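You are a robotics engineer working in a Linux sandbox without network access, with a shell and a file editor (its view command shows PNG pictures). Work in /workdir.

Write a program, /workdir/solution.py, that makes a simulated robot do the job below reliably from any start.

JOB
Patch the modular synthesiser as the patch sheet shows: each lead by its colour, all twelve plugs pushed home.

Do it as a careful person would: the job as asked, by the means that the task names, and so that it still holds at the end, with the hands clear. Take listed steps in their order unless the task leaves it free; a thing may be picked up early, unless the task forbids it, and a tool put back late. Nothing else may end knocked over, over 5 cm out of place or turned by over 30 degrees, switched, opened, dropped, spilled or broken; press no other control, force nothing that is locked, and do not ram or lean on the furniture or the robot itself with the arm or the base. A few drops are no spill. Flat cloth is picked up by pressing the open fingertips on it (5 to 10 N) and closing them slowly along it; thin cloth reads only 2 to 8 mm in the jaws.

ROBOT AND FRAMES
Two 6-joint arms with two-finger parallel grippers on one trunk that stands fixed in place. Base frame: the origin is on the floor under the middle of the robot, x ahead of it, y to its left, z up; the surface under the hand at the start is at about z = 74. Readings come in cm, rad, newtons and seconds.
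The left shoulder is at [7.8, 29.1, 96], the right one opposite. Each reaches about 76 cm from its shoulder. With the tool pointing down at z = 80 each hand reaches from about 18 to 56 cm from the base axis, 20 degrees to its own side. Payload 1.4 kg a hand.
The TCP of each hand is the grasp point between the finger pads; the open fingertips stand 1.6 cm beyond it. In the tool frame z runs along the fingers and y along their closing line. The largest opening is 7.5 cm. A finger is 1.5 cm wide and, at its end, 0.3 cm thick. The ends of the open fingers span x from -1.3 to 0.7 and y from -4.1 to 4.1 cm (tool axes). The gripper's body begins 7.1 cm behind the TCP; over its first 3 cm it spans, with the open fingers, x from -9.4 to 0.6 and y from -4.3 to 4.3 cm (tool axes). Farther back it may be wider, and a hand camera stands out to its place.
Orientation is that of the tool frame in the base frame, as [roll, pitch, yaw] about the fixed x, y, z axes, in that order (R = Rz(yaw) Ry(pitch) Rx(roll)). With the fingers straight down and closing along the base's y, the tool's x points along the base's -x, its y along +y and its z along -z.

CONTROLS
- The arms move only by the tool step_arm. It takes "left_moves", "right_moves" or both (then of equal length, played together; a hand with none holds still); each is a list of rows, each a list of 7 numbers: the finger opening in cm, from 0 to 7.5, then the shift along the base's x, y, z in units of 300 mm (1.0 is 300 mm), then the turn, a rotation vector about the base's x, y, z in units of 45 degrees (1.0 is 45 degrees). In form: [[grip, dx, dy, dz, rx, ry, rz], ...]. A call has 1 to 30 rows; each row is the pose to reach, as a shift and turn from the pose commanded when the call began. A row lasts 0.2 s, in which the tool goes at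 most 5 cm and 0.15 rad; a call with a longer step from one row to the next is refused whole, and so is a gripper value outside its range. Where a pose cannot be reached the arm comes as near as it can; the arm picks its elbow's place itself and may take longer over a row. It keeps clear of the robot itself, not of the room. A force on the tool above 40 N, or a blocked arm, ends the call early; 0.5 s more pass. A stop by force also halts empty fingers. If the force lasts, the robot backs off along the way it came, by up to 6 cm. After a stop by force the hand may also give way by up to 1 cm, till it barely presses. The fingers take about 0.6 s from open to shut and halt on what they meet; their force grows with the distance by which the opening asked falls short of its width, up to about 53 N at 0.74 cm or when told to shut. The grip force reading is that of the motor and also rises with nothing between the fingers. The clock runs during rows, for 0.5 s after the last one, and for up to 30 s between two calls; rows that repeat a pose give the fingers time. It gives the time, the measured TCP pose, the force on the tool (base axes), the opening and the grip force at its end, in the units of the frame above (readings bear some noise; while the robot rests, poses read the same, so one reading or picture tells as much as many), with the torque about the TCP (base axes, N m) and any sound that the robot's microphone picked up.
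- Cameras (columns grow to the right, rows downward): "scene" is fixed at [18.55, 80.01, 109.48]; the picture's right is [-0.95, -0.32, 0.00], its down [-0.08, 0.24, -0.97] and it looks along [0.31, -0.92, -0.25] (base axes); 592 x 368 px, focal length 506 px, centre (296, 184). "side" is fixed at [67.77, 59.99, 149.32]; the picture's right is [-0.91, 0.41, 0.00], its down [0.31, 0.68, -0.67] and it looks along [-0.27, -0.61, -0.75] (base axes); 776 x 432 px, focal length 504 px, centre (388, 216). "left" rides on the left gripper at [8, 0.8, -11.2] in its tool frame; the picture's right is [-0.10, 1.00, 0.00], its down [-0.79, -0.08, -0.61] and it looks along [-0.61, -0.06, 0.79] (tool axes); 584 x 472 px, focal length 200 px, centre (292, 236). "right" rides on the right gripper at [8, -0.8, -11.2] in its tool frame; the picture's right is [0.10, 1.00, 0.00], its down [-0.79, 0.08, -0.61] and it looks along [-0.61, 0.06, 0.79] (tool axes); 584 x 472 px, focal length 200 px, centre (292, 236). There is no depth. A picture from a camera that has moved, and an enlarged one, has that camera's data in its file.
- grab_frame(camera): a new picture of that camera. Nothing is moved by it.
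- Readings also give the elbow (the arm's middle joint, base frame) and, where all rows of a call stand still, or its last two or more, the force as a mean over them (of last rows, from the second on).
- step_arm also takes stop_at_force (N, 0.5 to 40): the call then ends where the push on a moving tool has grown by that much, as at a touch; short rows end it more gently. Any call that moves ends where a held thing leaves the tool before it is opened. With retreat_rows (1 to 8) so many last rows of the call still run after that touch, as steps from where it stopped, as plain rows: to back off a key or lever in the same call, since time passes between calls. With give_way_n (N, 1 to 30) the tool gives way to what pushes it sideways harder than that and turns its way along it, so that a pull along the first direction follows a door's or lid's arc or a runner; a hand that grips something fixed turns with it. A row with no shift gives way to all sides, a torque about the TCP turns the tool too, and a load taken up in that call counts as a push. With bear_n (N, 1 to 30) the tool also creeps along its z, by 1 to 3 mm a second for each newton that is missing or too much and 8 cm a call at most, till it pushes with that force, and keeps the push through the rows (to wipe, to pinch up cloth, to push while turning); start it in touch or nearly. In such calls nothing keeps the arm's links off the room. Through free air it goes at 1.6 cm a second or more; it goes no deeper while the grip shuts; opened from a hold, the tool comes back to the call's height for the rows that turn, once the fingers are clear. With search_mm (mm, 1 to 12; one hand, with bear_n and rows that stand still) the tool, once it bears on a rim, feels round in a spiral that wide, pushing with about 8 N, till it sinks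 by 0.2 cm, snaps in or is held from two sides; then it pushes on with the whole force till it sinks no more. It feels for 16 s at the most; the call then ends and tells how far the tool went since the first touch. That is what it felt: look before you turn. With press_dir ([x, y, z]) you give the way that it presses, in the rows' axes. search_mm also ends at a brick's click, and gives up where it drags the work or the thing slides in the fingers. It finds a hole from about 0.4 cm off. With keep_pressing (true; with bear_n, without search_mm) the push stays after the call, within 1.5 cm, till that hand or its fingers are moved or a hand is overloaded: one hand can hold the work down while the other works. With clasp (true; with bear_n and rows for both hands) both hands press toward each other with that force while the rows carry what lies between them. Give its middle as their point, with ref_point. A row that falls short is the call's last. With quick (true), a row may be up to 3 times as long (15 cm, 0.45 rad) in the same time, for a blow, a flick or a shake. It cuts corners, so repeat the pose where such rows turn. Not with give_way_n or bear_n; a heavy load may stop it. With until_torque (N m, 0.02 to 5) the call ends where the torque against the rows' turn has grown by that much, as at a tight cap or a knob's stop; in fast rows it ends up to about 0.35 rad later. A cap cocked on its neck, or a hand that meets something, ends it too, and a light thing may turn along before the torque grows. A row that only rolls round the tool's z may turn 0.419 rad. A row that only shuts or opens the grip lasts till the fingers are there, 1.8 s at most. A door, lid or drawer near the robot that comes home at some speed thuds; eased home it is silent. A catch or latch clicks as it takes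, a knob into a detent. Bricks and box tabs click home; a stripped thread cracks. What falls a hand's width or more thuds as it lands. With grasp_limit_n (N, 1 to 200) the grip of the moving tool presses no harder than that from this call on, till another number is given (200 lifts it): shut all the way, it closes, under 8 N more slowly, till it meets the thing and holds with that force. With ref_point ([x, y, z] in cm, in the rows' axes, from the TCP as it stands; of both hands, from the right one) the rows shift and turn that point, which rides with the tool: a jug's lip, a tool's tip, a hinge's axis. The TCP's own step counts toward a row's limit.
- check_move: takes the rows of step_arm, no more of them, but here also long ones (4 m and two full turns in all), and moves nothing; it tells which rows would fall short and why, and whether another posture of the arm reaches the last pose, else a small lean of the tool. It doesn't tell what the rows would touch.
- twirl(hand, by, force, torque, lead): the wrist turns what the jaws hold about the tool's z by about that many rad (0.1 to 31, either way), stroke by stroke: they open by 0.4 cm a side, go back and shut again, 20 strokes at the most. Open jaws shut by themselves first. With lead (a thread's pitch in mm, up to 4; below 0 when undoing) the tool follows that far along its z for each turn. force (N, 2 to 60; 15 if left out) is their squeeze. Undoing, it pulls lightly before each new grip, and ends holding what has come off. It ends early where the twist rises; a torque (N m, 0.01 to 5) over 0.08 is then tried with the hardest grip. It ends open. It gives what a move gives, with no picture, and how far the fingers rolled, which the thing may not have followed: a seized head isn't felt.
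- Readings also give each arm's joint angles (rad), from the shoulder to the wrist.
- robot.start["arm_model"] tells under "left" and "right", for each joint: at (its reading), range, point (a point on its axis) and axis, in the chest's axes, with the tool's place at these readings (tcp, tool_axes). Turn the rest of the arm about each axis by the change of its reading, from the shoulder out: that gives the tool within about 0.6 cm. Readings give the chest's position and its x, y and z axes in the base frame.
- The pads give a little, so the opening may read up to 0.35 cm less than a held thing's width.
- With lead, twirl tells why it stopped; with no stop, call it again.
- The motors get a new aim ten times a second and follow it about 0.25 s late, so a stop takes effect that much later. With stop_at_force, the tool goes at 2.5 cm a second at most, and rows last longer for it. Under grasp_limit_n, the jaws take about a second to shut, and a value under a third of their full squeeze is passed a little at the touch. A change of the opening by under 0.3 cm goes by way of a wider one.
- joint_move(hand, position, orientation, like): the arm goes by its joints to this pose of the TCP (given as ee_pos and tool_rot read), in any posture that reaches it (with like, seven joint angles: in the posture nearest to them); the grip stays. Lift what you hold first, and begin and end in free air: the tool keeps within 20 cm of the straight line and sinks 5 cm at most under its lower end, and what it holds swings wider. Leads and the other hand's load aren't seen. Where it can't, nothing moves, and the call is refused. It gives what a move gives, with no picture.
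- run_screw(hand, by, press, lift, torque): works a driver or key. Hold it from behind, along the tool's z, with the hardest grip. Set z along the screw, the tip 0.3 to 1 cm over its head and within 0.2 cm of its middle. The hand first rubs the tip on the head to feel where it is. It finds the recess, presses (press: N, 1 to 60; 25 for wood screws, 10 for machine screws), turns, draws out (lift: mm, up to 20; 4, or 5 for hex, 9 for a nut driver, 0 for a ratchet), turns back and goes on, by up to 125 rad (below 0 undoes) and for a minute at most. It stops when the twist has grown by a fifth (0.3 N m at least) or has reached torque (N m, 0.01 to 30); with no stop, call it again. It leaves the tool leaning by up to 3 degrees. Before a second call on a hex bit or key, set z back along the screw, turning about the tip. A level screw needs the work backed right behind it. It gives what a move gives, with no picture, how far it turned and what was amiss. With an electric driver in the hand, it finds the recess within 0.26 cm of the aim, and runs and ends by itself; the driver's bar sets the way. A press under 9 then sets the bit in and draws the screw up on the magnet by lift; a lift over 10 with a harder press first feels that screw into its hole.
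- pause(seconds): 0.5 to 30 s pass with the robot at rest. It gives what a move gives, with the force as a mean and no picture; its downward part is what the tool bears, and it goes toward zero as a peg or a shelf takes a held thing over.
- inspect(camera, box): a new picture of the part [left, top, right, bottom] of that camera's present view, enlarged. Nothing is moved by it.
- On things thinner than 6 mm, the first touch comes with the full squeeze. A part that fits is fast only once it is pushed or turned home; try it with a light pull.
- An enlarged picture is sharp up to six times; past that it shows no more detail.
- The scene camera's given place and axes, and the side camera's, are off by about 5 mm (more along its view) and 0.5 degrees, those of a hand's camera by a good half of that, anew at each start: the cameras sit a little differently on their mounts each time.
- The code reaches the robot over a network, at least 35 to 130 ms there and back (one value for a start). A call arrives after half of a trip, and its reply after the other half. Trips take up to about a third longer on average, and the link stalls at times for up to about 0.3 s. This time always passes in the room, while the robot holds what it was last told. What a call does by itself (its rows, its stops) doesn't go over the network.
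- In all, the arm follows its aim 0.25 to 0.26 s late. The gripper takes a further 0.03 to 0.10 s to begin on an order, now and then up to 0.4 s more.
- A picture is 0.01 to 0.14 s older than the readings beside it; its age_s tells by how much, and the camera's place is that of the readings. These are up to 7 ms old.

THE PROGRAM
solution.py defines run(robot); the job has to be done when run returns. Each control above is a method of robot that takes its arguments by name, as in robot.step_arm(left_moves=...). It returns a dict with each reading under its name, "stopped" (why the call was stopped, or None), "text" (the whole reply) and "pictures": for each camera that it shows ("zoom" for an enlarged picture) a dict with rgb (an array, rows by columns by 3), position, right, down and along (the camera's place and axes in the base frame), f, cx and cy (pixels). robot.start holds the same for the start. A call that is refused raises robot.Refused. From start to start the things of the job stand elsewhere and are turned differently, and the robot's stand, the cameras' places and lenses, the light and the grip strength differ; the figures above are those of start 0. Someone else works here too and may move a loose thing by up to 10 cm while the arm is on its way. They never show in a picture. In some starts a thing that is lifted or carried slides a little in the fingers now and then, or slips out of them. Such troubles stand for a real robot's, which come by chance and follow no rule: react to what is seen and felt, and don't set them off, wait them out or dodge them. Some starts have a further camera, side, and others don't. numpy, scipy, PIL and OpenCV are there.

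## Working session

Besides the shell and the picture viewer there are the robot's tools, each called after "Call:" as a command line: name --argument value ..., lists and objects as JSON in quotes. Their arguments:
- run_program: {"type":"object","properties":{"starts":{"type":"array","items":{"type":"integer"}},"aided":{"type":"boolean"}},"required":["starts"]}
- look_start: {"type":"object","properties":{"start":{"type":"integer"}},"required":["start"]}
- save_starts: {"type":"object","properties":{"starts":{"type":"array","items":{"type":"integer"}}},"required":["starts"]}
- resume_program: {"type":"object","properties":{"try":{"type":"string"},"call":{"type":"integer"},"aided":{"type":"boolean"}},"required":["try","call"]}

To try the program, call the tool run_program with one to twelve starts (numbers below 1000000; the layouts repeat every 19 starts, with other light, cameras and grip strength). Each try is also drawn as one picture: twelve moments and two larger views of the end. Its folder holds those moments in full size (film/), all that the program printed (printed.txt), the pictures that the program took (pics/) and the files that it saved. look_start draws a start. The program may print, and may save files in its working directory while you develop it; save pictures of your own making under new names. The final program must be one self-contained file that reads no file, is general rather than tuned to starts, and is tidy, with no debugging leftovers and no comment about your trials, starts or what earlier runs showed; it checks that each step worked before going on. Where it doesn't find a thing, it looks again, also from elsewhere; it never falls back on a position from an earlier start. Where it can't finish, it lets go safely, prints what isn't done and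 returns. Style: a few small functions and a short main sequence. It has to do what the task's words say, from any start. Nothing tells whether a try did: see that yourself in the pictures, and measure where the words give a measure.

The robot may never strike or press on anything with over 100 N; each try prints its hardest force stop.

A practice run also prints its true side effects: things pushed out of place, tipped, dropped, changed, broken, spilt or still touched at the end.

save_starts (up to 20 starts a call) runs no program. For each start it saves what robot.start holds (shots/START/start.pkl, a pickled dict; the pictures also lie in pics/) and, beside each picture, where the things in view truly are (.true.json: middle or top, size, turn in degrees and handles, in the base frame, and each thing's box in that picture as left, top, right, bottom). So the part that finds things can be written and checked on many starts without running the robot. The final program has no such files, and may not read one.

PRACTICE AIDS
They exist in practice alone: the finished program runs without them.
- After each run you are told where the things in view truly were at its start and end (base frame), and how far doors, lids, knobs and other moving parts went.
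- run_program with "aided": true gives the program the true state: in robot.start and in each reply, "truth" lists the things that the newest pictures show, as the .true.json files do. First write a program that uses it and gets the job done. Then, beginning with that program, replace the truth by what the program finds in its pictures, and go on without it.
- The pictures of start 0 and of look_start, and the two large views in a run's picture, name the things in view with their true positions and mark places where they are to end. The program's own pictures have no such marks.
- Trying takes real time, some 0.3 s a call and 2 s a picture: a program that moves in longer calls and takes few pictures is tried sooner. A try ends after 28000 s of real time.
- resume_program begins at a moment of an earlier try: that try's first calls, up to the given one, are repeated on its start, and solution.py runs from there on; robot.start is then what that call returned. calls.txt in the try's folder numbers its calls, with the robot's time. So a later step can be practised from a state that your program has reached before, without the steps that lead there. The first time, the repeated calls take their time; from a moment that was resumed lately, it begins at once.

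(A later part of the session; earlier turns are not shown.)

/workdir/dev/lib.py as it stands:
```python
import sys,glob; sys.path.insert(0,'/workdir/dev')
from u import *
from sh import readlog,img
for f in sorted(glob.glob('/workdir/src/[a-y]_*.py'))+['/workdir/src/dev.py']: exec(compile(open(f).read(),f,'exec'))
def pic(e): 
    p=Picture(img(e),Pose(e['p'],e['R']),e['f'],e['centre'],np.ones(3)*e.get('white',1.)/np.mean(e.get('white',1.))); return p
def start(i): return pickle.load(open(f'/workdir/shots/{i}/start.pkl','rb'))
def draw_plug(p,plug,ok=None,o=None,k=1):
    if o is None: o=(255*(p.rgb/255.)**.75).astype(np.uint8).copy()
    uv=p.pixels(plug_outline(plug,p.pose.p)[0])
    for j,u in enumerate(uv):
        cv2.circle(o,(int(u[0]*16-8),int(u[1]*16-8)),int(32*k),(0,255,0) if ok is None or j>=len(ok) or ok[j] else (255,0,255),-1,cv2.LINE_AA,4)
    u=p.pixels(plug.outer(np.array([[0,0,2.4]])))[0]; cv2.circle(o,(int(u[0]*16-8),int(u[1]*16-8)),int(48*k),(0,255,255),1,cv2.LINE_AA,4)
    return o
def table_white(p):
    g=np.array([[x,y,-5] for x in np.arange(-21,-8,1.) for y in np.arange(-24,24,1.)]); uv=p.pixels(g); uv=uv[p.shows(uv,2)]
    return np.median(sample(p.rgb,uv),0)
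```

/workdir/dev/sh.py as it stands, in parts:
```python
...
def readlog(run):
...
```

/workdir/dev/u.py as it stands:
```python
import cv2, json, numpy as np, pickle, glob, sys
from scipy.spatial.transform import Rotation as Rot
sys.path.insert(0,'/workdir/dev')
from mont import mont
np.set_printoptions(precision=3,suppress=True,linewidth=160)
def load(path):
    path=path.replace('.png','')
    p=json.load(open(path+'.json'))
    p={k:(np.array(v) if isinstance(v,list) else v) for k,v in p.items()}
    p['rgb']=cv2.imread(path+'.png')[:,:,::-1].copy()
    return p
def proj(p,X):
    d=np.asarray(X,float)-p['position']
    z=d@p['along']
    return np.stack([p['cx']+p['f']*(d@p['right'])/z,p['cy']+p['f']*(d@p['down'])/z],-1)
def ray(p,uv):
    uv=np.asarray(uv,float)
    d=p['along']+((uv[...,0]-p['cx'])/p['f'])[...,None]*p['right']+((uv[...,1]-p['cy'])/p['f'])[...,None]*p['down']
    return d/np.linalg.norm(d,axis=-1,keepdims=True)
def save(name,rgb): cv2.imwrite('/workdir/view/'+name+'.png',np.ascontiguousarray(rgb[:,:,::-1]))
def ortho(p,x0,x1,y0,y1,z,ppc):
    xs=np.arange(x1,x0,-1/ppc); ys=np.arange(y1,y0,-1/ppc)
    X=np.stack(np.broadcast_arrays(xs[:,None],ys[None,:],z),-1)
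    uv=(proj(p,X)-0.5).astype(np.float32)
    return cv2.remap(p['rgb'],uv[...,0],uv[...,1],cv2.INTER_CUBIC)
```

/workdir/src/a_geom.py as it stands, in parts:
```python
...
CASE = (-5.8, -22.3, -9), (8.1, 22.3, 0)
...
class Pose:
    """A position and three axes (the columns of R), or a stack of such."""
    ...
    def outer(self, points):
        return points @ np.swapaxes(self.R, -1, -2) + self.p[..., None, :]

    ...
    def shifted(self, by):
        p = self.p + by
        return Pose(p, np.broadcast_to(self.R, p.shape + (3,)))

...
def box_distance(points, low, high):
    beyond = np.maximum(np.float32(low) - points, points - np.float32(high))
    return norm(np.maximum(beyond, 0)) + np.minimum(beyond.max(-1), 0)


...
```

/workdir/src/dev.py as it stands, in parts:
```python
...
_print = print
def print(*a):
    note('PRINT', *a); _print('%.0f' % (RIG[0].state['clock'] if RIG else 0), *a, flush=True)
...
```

View /workdir/view/a.png

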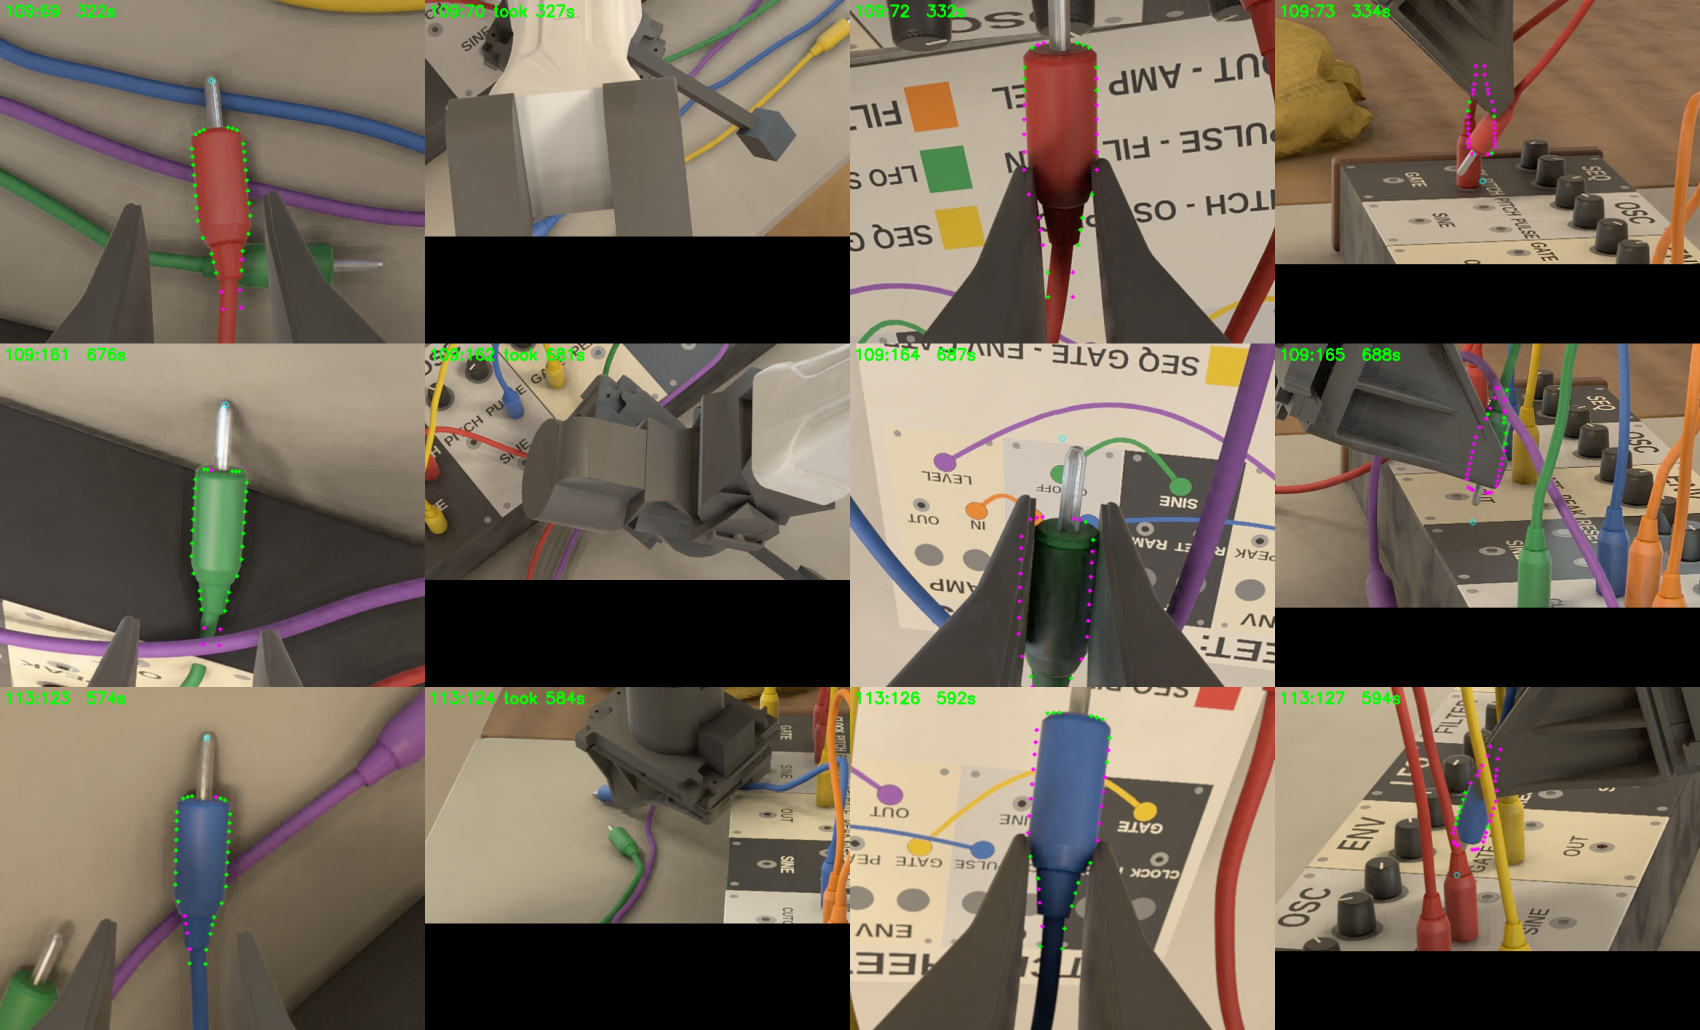

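```bash
cd /workdir; cat > dev/t89.py <<'E'
import sys,glob,re,numpy as np
np.set_printoptions(precision=2,suppress=True)
def V(s): return [np.array(m.split(),float) for m in re.findall(r'\[([^\]]*)\]',s)]
R=[]
for d in sorted(sum((glob.glob(f'/workdir/runs/{r}*') for r in sys.argv[1:]),[])):
    if d[-3:] in('108','110') and '021' in d: continue
    L=open(d+'/notes.txt').read().split('\n'); r=None
    for i,l in enumerate(L):
        b=l[7:]
        if b.startswith('  choice') and not L[i-1][7:].startswith('  choice'): ch=b.split()
        if b.startswith('width'): w=float(b.split()[1]); miss=V(b)[0]
        if b.startswith('close '): cl=b
        if 'in hand' in b: r=dict(run=d[-3:],t=l[:6],seen='NOT' not in b,w=w,miss=miss,phi0=int(ch[3][3:]),hf=L[i-1].split()[3:5],cyc=0,snap=0,out='',ct=(re.findall(r'tilt (\S+)',cl) or [''])[0],pic=[x.split()[2] for x in L[i-4:i] if ' pic ' in x][-1]); R.append(r)
        if not r: continue
        if b.startswith('from side'): r['sf']=L[i-1].split()[3:5] if 'fit' in L[i-1] else None; r['tilt']=(re.findall(r'tilt (\S+)',b) or [''])[0]
        if b.startswith('held'): r['phi']=int(b.split()[2]); r['tip']=V(b)[0]
        if 'CYCLE' in b: r['cyc']+=1
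        if 'HEARD' in b and 'snap' in b: r['snap']=1
        if b.startswith('AGAIN'): r['out']+='AGAIN '
        if b.startswith('PRINT') and 'twelve' not in b: r['out']+=b[-25:]
        if '=====' in b or b.startswith('PRINT') or 'heights' in b: r=None
T=np.array([r['tip'] for r in R if 'tip' in r]); print(len(R),'tip pct',np.percentile(T[:,[0,2]],[1,5,25,50,75,95,99],axis=0).T, 'cycles',np.bincount([r['cyc'] for r in R]))
for r in R:
    tl=r.get('tilt','').split('/'); e=abs(float(tl[0])-float(tl[1])) if len(tl)==2 and tl[1]!='None' else 0
    if r['out'] or not r['seen'] or r['cyc']>1 or e>10 or r['tip'][2]<-.85 or r['tip'][2]>.6:
        print(r['run'],r['t'],'#'+r['pic'],'w',r['w'],'dz',r['miss'][2],'close',r['ct'],'hand',*r['hf'],'side',*(r.get('sf') or '-'),'phi',r['phi0'],r.get('phi'),r.get('tip')[[0,2]],r.get('tilt'),'c%d s%d'%(r['cyc'],r['snap']),r['out'])
E
python3 dev/t89.py 020 021 | sed 's/  */ /g'
```

```text
274 tip pct [[-1.29 -0.77 -0.41 -0.25 -0.11 0.11 0.35]
 [-1.21 -0.74 -0.4 -0.26 -0.15 0.12 0.77]] cycles [ 4 247 14 9]
100 379.6 #94 w 1.04 dz -0.01 close 58/58 hand 5.7 19.0 side 3.8 18.5 phi 47 65 [ 0.16 -1.22] 8/8 c1 s1 
101 238.7 #63 w 1.05 dz -0.09 close 90/90 hand 5.9 13.3 side 3.2 12.3 phi 58 61 [-0.1 -0.22] 0/0 c2 s1 
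102 351.6 #97 w 1.04 dz -0.05 close 90/90 hand 5.8 17.9 side 5.0 14.4 phi 60 64 [-0.14 -0.43] 2/1 c1 s1 AGAIN 
103 240.5 #64 w 1.02 dz -0.3 close 90/90 hand 0.9 12.3 side 4.2 9.4 phi 55 58 [-0.16 -0. ] 2/0 c1 s1 
103 558.0 #136 w 1.04 dz -0.01 close 71/72 hand 1.3 12.1 side 5.9 17.5 phi 68 69 [-0.6 -1.25] 1/2 c1 s1 
104 288.1 #65 w 1.04 dz -0.26 close 57/58 hand 5.9 18.6 side 5.6 17.1 phi 59 64 [-0.3 -0.94] 3/3 c1 s1 
105 124.3 #38 w 1.08 dz 0.02 close hand 6.0 17.8 side 4.6 8.5 phi 51 51 [-0.19 -0.14] c2 s1 
105 209.4 #57 w 1.07 dz -0.16 close 90/90 hand 4.8 16.7 side 3.9 9.7 phi 65 74 [-0.35 -0.09] 12/4 c3 s0 
105 300.3 #72 w 1.05 dz -0.07 close 46/65 hand 3.9 16.7 side 2.6 10.0 phi 48 63 [-0.37 -0.5 ] 3/6 c2 s1 AGAIN 
106 287.6 #74 w 1.09 dz -0.03 close 90/90 hand 0.0 14.4 side 4.4 17.7 phi 58 60 [-0.25 -0.16] 2/1 c1 s1 
106 335.5 #85 w 1.07 dz -0.07 close 72/73 hand 5.9 17.4 side 4.6 21.4 phi 67 69 [-0.38 -0.3 ] 3/3 c2 s1 
106 557.1 #137 w 1.05 dz -0.0 close 90/90 hand 5.8 18.0 side 5.8 16.2 phi 59 62 [-0.18 -0.35] 1/2 c1 s1 AGAIN 
t95 530.9 #123 w 1.05 dz -0.01 close 90/90 hand 0.0 10.8 side 5.4 15.7 phi 59 60 [-0.33 -0.14] 1/0 c1 s1 
t95 571.7 #132 w 1.05 dz 0.06 close 61/61 hand 0.0 11.8 side 2.9 8.8 phi 52 69 [-0.14 0.06] 17/8 c1 s1 AGAIN 
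t96 296.2 #71 w 1.08 dz 0.09 close hand 5.9 17.1 side 5.9 9.6 phi 68 78 [-0.69 -0.33] c2 s1 
t96 479.8 #109 w 1.05 dz 0.31 close 58/58 hand 5.9 15.4 side 4.1 9.7 phi 50 67 [-0.22 -0.13] 6/1 c1 s1 AGAIN Traceback (most recent call last):
  File "/workdir/dev/t89.py", line 26, in <module>
    print(r['run'],r['t'],'#'+r['pic'],'w',r['w'],'dz',r['miss'][2],'close',r['ct'],'hand',*r['hf'],'side',*(r.get('sf') or '-'),'phi',r['phi0'],r.get('phi'),r.get('tip')[[0,2]],r.get('tilt'),'c%d s%d'%(r['cyc'],r['snap']),r['out'])
                                                                                                                                                              ~~~~~~~~~~~~^^^^^^^
TypeError: 'NoneType' object is not subscriptable
```

```bash
cd /workdir; sed -i "s/r.get('tip')\[\[0,2\]\]/r.get('tip',np.zeros(3))[[0,2]]/" dev/t89.py; python3 dev/t89.py 020 021 | sed 's/  */ /g' | tail -n +18
```

```text
t96 479.8 #109 w 1.05 dz 0.31 close 58/58 hand 5.9 15.4 side 4.1 9.7 phi 50 67 [-0.22 -0.13] 6/1 c1 s1 AGAIN 
t96 801.4 #181 w 1.06 dz 0.1 close 73/73 hand 5.9 18.5 side - phi 68 None [0. 0.] None c0 s0 rm was held up on its way
t96 832.8 #190 w 1.03 dz -0.08 close 90/90 hand 3.7 16.4 side 5.3 9.2 phi 68 66 [-0.28 -0.45] 5/8 c2 s1 
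t97 171.7 #52 w 1.01 dz 0.98 close hand 2.9 7.4 side 2.9 16.4 phi 68 68 [0.43 1.23] c3 s0 
t97 207.3 #55 w 1.01 dz 0.98 close hand 5.9 15.7 side 3.5 24.9 phi 68 77 [-0.03 1.39] c0 s0 ug has turned in the jaws
t97 254.0 #74 w 1.06 dz -0.22 close hand 5.9 17.9 side 5.0 13.9 phi 68 72 [-0.54 -0.72] c1 s1 AGAIN 
t97 452.1 #124 w 1.03 dz 0.02 close 90/90 hand 6.0 17.2 side 2.4 11.2 phi 63 77 [-0.1 -0.24] 15/2 c1 s1 AGAIN 
t97 662.8 #189 w 1.06 dz -0.31 close 90/90 hand 5.8 17.4 side 1.1 9.7 phi 58 67 [-0.27 -0.22] 0/6 c1 s1 AGAIN 
t97 1130.9 #329 w 1.04 dz 0.11 close 5/1 hand 1.9 9.5 side 1.7 7.3 phi 45 14 [-0.4 -0.02] 1/39 c1 s0 AGAIN t close on the plug alone
t97 1265.3 #370 w 1.05 dz 0.06 close 88/72 hand 2.7 7.2 side 3.6 9.7 phi 60 74 [ 0.06 -0.1 ] 4/26 c3 s0 Traceback (most recent call last):
  File "/workdir/dev/t89.py", line 25, in <module>
    if r['out'] or not r['seen'] or r['cyc']>1 or e>10 or r['tip'][2]<-.85 or r['tip'][2]>.6:
                                                          ~^^^^^^^
KeyError: 'tip'
```

```bash
cd /workdir; sed -i "s/^    tl=r.get/    r.setdefault('tip',np.zeros(3)); tl=r.get/" dev/t89.py; python3 dev/t89.py 021 | sed 's/  */ /g'; grep -h -A14 AGAIN runs/02[01]*/notes.txt >/dev/null; python3 - <<'E'
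import glob
for d in sorted(glob.glob('/workdir/runs/02[01]*')):
    L=open(d+'/notes.txt').read().split('\n')
    for i,l in enumerate(L):
        if l[7:].startswith('AGAIN'):
            s=[x for x in L[max(0,i-3):i] if 'SEATED' in x]
            nxt=[x for x in L[i:i+60] if 'pushed' in x or 'PRINT' in x][:1]
            print(d[-3:],l[:6],' '.join(s[0].split('|')[-1].split()) if s else '', '->',' '.join(nxt[0].split()[1:]).split(']')[0] if nxt else '',nxt[0][-1:] if nxt else '')
E
```

```text
127 tip pct [[-1.24 -0.8 -0.4 -0.22 -0.1 0.07 0.21]
 [-1.17 -0.82 -0.43 -0.26 -0.15 0.14 0.64]] cycles [ 1 113 7 6]
109 149.3 #39 w 1.05 dz -0.19 close hand 5.9 14.8 side 2.7 9.3 phi 53 71 [-0. -0.3] c3 s0 AGAIN 
109 332.2 #72 w 0.98 dz -0.02 close 41/49 hand 3.5 12.9 side 1.7 4.1 phi 49 45 [-0.63 -1.08] 0/34 c1 s0 AGAIN t close on the plug alone
109 686.7 #164 w 1.07 dz 0.9 close 27/39 hand 1.0 3.8 side 0.0 4.8 phi 67 68 [-0.42 -0.15] 1/12 c1 s0 AGAIN t close on the plug alone
109 959.9 #227 w 1.07 dz -0.12 close 90/95 hand 0.0 8.7 side 4.9 19.8 phi 58 65 [-0.07 -0.31] 5/4 c1 s1 
109 1042.2 #260 w 1.07 dz -0.15 close 68/73 hand 5.0 13.6 side 2.0 6.9 phi 68 79 [-0.92 -0.26] 8/1 c3 s1 
109 1164.3 #291 w 1.07 dz -0.28 close 90/90 hand 5.9 14.0 side 5.3 21.3 phi 63 73 [-0.1 -1.08] 1/1 c1 s1 
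111 164.8 #44 w 1.08 dz -0.39 close hand 6.0 19.3 side 5.8 16.7 phi 66 66 [ 0.16 -0.32] c2 s1 
111 235.4 #59 w 1.07 dz 0.02 close hand 5.8 20.1 side 5.7 12.9 phi 68 80 [-0.28 -0.23] c2 s1 AGAIN 
111 304.9 #72 w 1.06 dz -0.15 close 90/90 hand 5.9 18.8 side 3.0 6.7 phi 58 65 [-0.06 -0.27] 5/1 c1 s1 AGAIN 
112 209.7 #49 w 1.01 dz 0.4 close hand 5.8 16.8 side 5.8 15.3 phi 64 73 [-1.28 -1.06] c1 s1 
113 178.9 #40 w 1.09 dz -0.38 close hand 0.0 11.5 side 2.5 9.9 phi 60 76 [-0.58 -0.2 ] c3 s0 
113 591.5 #126 w 1.06 dz -0.63 close 84/72 hand 5.5 15.9 side 0.0 6.0 phi 68 77 [-0.19 -1.5 ] 1/22 c2 s0 AGAIN t close on the plug alone
113 868.7 #192 w 1.0 dz -0.06 close 56/54 hand 1.8 10.3 side 0.0 14.2 phi 68 83 [-0.45 0.8 ] 1/16 c3 s0 
113 911.8 #197 w 1.0 dz -0.06 close 56/54 hand 2.8 8.5 side - phi 68 None [0. 0.] None c0 s0 rm was held up on its way
113 951.9 #206 w 1.07 dz 0.13 close 69/72 hand 5.6 11.3 side 0.0 9.4 phi 63 73 [-0.51 0.76] 1/1 c1 s1 AGAIN 
114 430.0 #98 w 1.03 dz -0.53 close 70/61 hand 5.4 15.5 side 5.8 16.6 phi 64 50 [-0.73 -1.2 ] 28/29 c2 s1 
114 515.8 #117 w 1.06 dz 0.22 close 63/62 hand 5.6 19.0 side 4.9 12.4 phi 54 58 [-0.1 -0.54] 2/5 c2 s1 
114 716.8 #159 w 1.07 dz 0.05 close 37/47 hand 5.6 16.5 side 5.9 11.6 phi 68 77 [-0.73 -0.18] 3/4 c1 s1 AGAIN 
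115 222.0 #55 w 1.07 dz -0.63 close hand 0.0 11.6 side 5.8 13.5 phi 59 60 [ 0.07 -0.25] c1 s1 
115 310.2 #74 w 1.05 dz -0.17 close 90/90 hand 6.0 17.5 side 5.8 15.2 phi 64 72 [-0.19 -0.41] 6/1 c2 s1 
115 642.4 #148 w 1.07 dz -0.09 close 37/56 hand 4.7 11.0 side 0.0 2.9 phi 62 75 [-1.06 -0.54] 0/7 c3 s0 
115 674.2 #151 w 1.07 dz -0.09 close 37/56 hand 4.9 10.8 side 3.8 12.1 phi 62 82 [-1.48 -0.88] 1/2 c1 s1 AGAIN 
116 191.3 #53 w 1.08 dz 0.25 close hand 4.8 14.8 side 1.4 12.0 phi 68 73 [-0.33 -0.17] c3 s1 AGAIN 
116 735.3 #180 w 1.06 dz 0.17 close 74/72 hand 5.6 13.1 side 0.0 9.3 phi 67 63 [-0.51 0.27] 1/4 c2 s1 
133 210.5 #56 w 1.06 dz -0.05 close hand 5.9 17.5 side 3.8 7.6 phi 59 56 [-0.11 -0.36] c1 s1 AGAIN 
133 480.7 #114 w 1.03 dz -0.09 close 90/90 hand 5.7 19.3 side 5.9 11.8 phi 58 58 [-0.12 -0.12] 1/3 c1 s1 AGAIN 
133 779.9 #181 w 1.09 dz -0.19 close 38/49 hand 5.5 14.5 side 5.2 10.7 phi 68 79 [-0.81 -0.3 ] 4/6 c1 s1 AGAIN 
135 205.3 #57 w 1.05 dz -0.13 close 90/90 hand 6.0 13.9 side 2.0 9.4 phi 59 78 [ 0.05 -0.44] 20/1 c1 s1 AGAIN 
102  367.9 err [-0.4 0.23 -0.3 ] tilt 0/1 -> pushed [-0.05 0.01 0.2  1
105  326.1 err [ 0.38 -0.74 -0.3 ] tilt 0/1 -> pushed [-0.52 0.22 -0.77 1
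106  574.4 err [ 0.44 -0.43 -0.3 ] tilt 0/1 -> pushed [-0.06 -0.01 0.13 1
106  660.4  -> pushed [-0.52 0.04 -0.39 0
t95  591.9 err [-0.08 -0.25 -0.6 ] tilt 0/1 -> pushed [-0.17 -0.12 -0.16 1
t96  496.9 err [ 0.18 0.5 -0.5 ] tilt 0/1 -> pushed [-0.11 -0.02 -0.04 1
t97  269.9 269.9 SEATED FILTER OUT orange [ 0. -12.25 1. ] [-0. 0. -1.] -> pushed [-0.06 0.11 -0.08 1
t97  467.6 err [ 0.04 -0.03 -0.51] tilt 5/1 -> pushed [-0.08 -0. 0.1  1
t97  678.5 err [-0.02 0.03 -0.5 ] tilt 0/1 -> pushed [-0.28 0.64 -0.59 1
t97 1146.3 err [1.52 0.59 0.3 ] tilt 0/95 -> PRINT yellow: the jaws didn't close on the plug alone e
t98  203.4 203.4 SEATED AMP IN orange [ 0. -15.75 1. ] [-0. -0. -1.] -> pushed [-0.73 -0.16 -0.94 1
t99  262.4 err [-0.9 0.07 -0.7 ] tilt 0/3 -> pushed [-0.1 -0.1 -0.27 1
t99  586.2 err [-0.7 -0.05 -0.4 ] tilt 0/2 -> pushed [-0.12 0.15 0.04 1
108  814.9 err [ 0.89 0.12 -0.52] tilt 7/1 -> pushed [-1.01 0.13 -0.86 1
109  189.8 189.8 SEATED FILTER OUT orange [ 0. -12.25 1. ] [-0. 0. -1.] -> pushed [-0.28 -0.02 -0.13 0
109  346.1 err [ 0.44 -3.68 0. ] tilt 0/1 -> PRINT red: the jaws didn't close on the plug alone e
109  702.1 err [-0.84 0.07 0.4 ] tilt 0/90 -> PRINT green: the jaws didn't close on the plug alone e
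109  998.6  -> pushed [-0.07 0.15 -0.05 1
110 1095.7 err [ 7.94 -1.46 5.4 ] tilt 0/88 -> PRINT green: the jaws didn't close on the plug alone e
110 1175.8 err [ 5.99 -1.63 5.3 ] tilt 0/85 -> PRINT green: the jaws didn't close on the plug alone e
111  262.5 262.5 SEATED AMP IN orange [ 0.29 -15.75 0.98] [-0.12 0. -0.99] -> pushed [ 0.1 0.41 -0.42 1
111  321.9 err [-0.08 -1.09 -0.5 ] tilt 0/1 -> pushed [-0.08 -0.02 -0.03 1
113  618.7 err [0.38 0.52 0. ] tilt 0/67 -> PRINT blue: the jaws didn't close on the plug alone e
113  969.3 err [ 0.7 0.88 -0.52] tilt 7/1 -> pushed [-0.12 0.01 -0.09 1
114  732.7 err [ 0.99 1.16 -0.41] tilt 5/1 -> pushed [-0.06 -0.04 0.05 1
115  691.3 err [-0.21 -1.1 -0.52] tilt 7/1 -> pushed [-0.07 -0. -0.03 1
116  227.7 227.7 SEATED FILTER OUT orange [ 0. -12.25 1. ] [-0. -0. -1.] -> pushed [-0.11 0.06 -0.01 1
133  226.3 226.3 SEATED FILTER OUT orange [ 0. -12.25 1. ] [ 0. -0. -1.] -> pushed [-0.25 -0.16 0.03 1
133  498.8 err [-0.57 -0.06 -0.4 ] tilt 0/1 -> pushed [-0.06 0.01 -0.08 1
133  795.4 err [-0.45 -0.06 -0.51] tilt 5/0 -> pushed [-0.1 -0.14 0.02 1
135  220.8 err [ 0.96 0.68 -0.71] tilt 5/2 -> pushed [-0.15 -0.07 -0.19 1
```

```bash
cd /workdir; cat > dev/t90.py <<'E'
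# model clearance to the case at 'took' pictures of rear grips, dense finger model
exec(open('/workdir/dev/lib.py').read())
import os
def dense(op):
    P=[]
    for z in np.arange(1.6,-7.1,-.15):
        back=np.interp(z,(-4.8,-3.1,1.6),(-9.5,-5,-.45)); th=np.interp(z,(-5.3,-1,1.6),(2.1,.65,.3))
        P+=[(x,s*(op/2+th),z) for x in np.linspace(back,.7,25) for s in(1,-1)]
    return np.array(P)
for d in sorted(sum((glob.glob(f'runs/{r}*') for r in sys.argv[1:]),[])):
    if d[-3:] in('108','110'): continue
    L=None; N=open(d+'/notes.txt').read().split('\n')
    for i,l in enumerate(N):
        b=l[7:]
        if b.startswith('  choice') and not N[i-1][7:].startswith('  choice'): ch=b
        if b.startswith('settle P'): P=np.array(b.split('[')[1].split(']')[0].split(),float)
        if b.startswith('width') and 8<float(ch.split('[')[1].split()[0])<13.2:
            L=L or readlog(os.path.basename(d)); e=L[int(N[i+1].split()[2])]; T=Pose(*e['tool']); w=float(b.split()[1])
            after=np.array(b.split('[')[1].split(']')[0].split(),float)
            op=1.55 if 'NECK' in ch else 1.45 if 'PIN' in ch else 2.2
            out=[]
            for pts,sh in ((dense(w),0),(dense(op),after-P)):
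                D=box_distance(T.shifted(sh*np.ones(3)).outer(pts),*CASE); k=D.argmin(); out+=['%.2f'%D[k],pts[k].round(1)]
            _print(d[-3:],l[:6],*[x for x in ch.split() if x[:3] in('NEC','PIN','gap')],'P',P,'w',w,'open',*out[2:],'shut',out[0])
E
python3 dev/t90.py 020 021 019 | sed 's/  */ /g'
```

```text
t76 40.7 NECK gap0.01 P [-0.83 -0.26 -0.78] w 0.02 open 0.73 [ 0.7 -2.5 -4.2] shut 0.33
t76 67.1 NECK gap0.06 P [-1.07 0.11 -1.01] w 0.0 open 1.14 [ 0.7 -2.9 -5.3] shut 0.94
t76 102.9 NECK gap0.25 P [-0.64 -0.1 -0.38] w 0.49 open 0.67 [ 0.7 -2.9 -5.3] shut 0.89
t78 31.0 gap1.37 P [-0.05 -0. 0.12] w 1.07 open 1.35 [ 0.7 -3.2 -5.3] shut 2.11
t83 26.9 gap1.60 P [ 0.11 0.01 -0.03] w 1.04 open 1.48 [ 0.7 2.7 -3.9] shut 1.86
t90 39.8 NECK gap0.66 P [-0.05 0.3 -0.21] w 0.49 open 0.75 [ 0.3 2.9 -5.3] shut 0.88
t94 103.8 gap1.31 P [0.23 0.07 0.19] w 1.02 open 1.64 [-2.3 -2.5 -3.2] shut 2.36
102 27.7 gap1.65 P [ 0.18 -0.04 0.1 ] w 1.07 open 1.46 [-4.5 2.5 -3.2] shut 2.04
t95 38.5 NECK gap-0.06 P [-1.04 -0.21 -0.77] w 0.01 open 0.58 [ 0.7 -2.6 -4.4] shut 0.49
t95 69.7 NECK gap-0.08 P [-0.95 0.02 -0.49] w 0.0 open 0.46 [ 0.7 -2.7 -4.7] shut 0.52
t95 107.1 NECK gap-0.23 P [-0.97 0.21 -0.44] w 0.0 open 0.33 [ 0.7 -2.7 -4.7] shut 0.01
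t95 135.5 gap-0.20 P [-1.1 -0.06 -1.13] w 0.0 open 0.67 [ 0.7 -2.8 -4.1] shut 1.37
t95 218.7 NECK gap-0.01 P [-0.53 -0.06 -0.71] w 0.03 open 0.72 [ 0.7 -2.6 -4.4] shut 0.43
t95 248.9 NECK gap0.01 P [-0.51 -0.09 -0.5 ] w 0.0 open 0.30 [ 0.7 -2.5 -4.2] shut 0.18
t97 38.8 gap1.33 P [-0.09 -0.01 0.21] w 1.03 open 1.31 [ 0.7 -3.2 -5.3] shut 1.78
t98 32.5 gap0.47 P [0.35 0.06 0.25] w 1.05 open -0.11 [ 0.7 2.8 -4.2] shut 0.33
t99 37.4 gap0.55 P [-0.1 -0.25 0.01] w 1.03 open 0.42 [ 0.7 -3.2 -5.3] shut 0.87
109 45.1 PIN gap0.78 P [ 0.18 -0.06 0.07] w 0.21 open 1.10 [-1.9 -2.5 -4.2] shut 1.60
111 33.2 gap1.07 P [0.28 0.23 0.08] w 1.06 open 0.72 [ 0.7 -2.8 -4.1] shut 1.25
113 118.0 gap1.09 P [ 0.06 -0.08 0.07] w 1.04 open 1.81 [-2.6 -2.4 -3. ] shut 2.19
114 54.6 PIN gap0.30 P [-0.97 0.42 -0.03] w 0.0 open 0.61 [-1.5 2.5 -4.2] shut 0.54
114 108.8 PIN gap0.46 P [-0.56 0.63 0.12] w 0.0 open 0.05 [-1.9 2.4 -3.9] shut 0.31
114 145.9 NECK gap0.16 P [-0.33 -0.01 -0.88] w 0.0 open 0.63 [ 0.7 -2.4 -3.9] shut 0.47
114 175.4 NECK gap0.66 P [ 0.25 -0.16 0. ] w 0.56 open 0.27 [ 0.7 -2.9 -5.3] shut 0.57
116 38.0 gap1.29 P [ 0.02 -0.08 0.32] w 1.07 open 1.08 [ 0.7 -3.2 -5.4] shut 1.80
133 38.3 NECK gap-0.14 P [-0.83 -0.12 -0.78] w 0.0 open 0.58 [ 0.7 -2.9 -5.3] shut 0.38
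135 32.2 gap1.30 P [-0.03 -0.23 0.19] w 1.07 open 1.28 [ 0.7 -3.2 -5.4] shut 1.94
```

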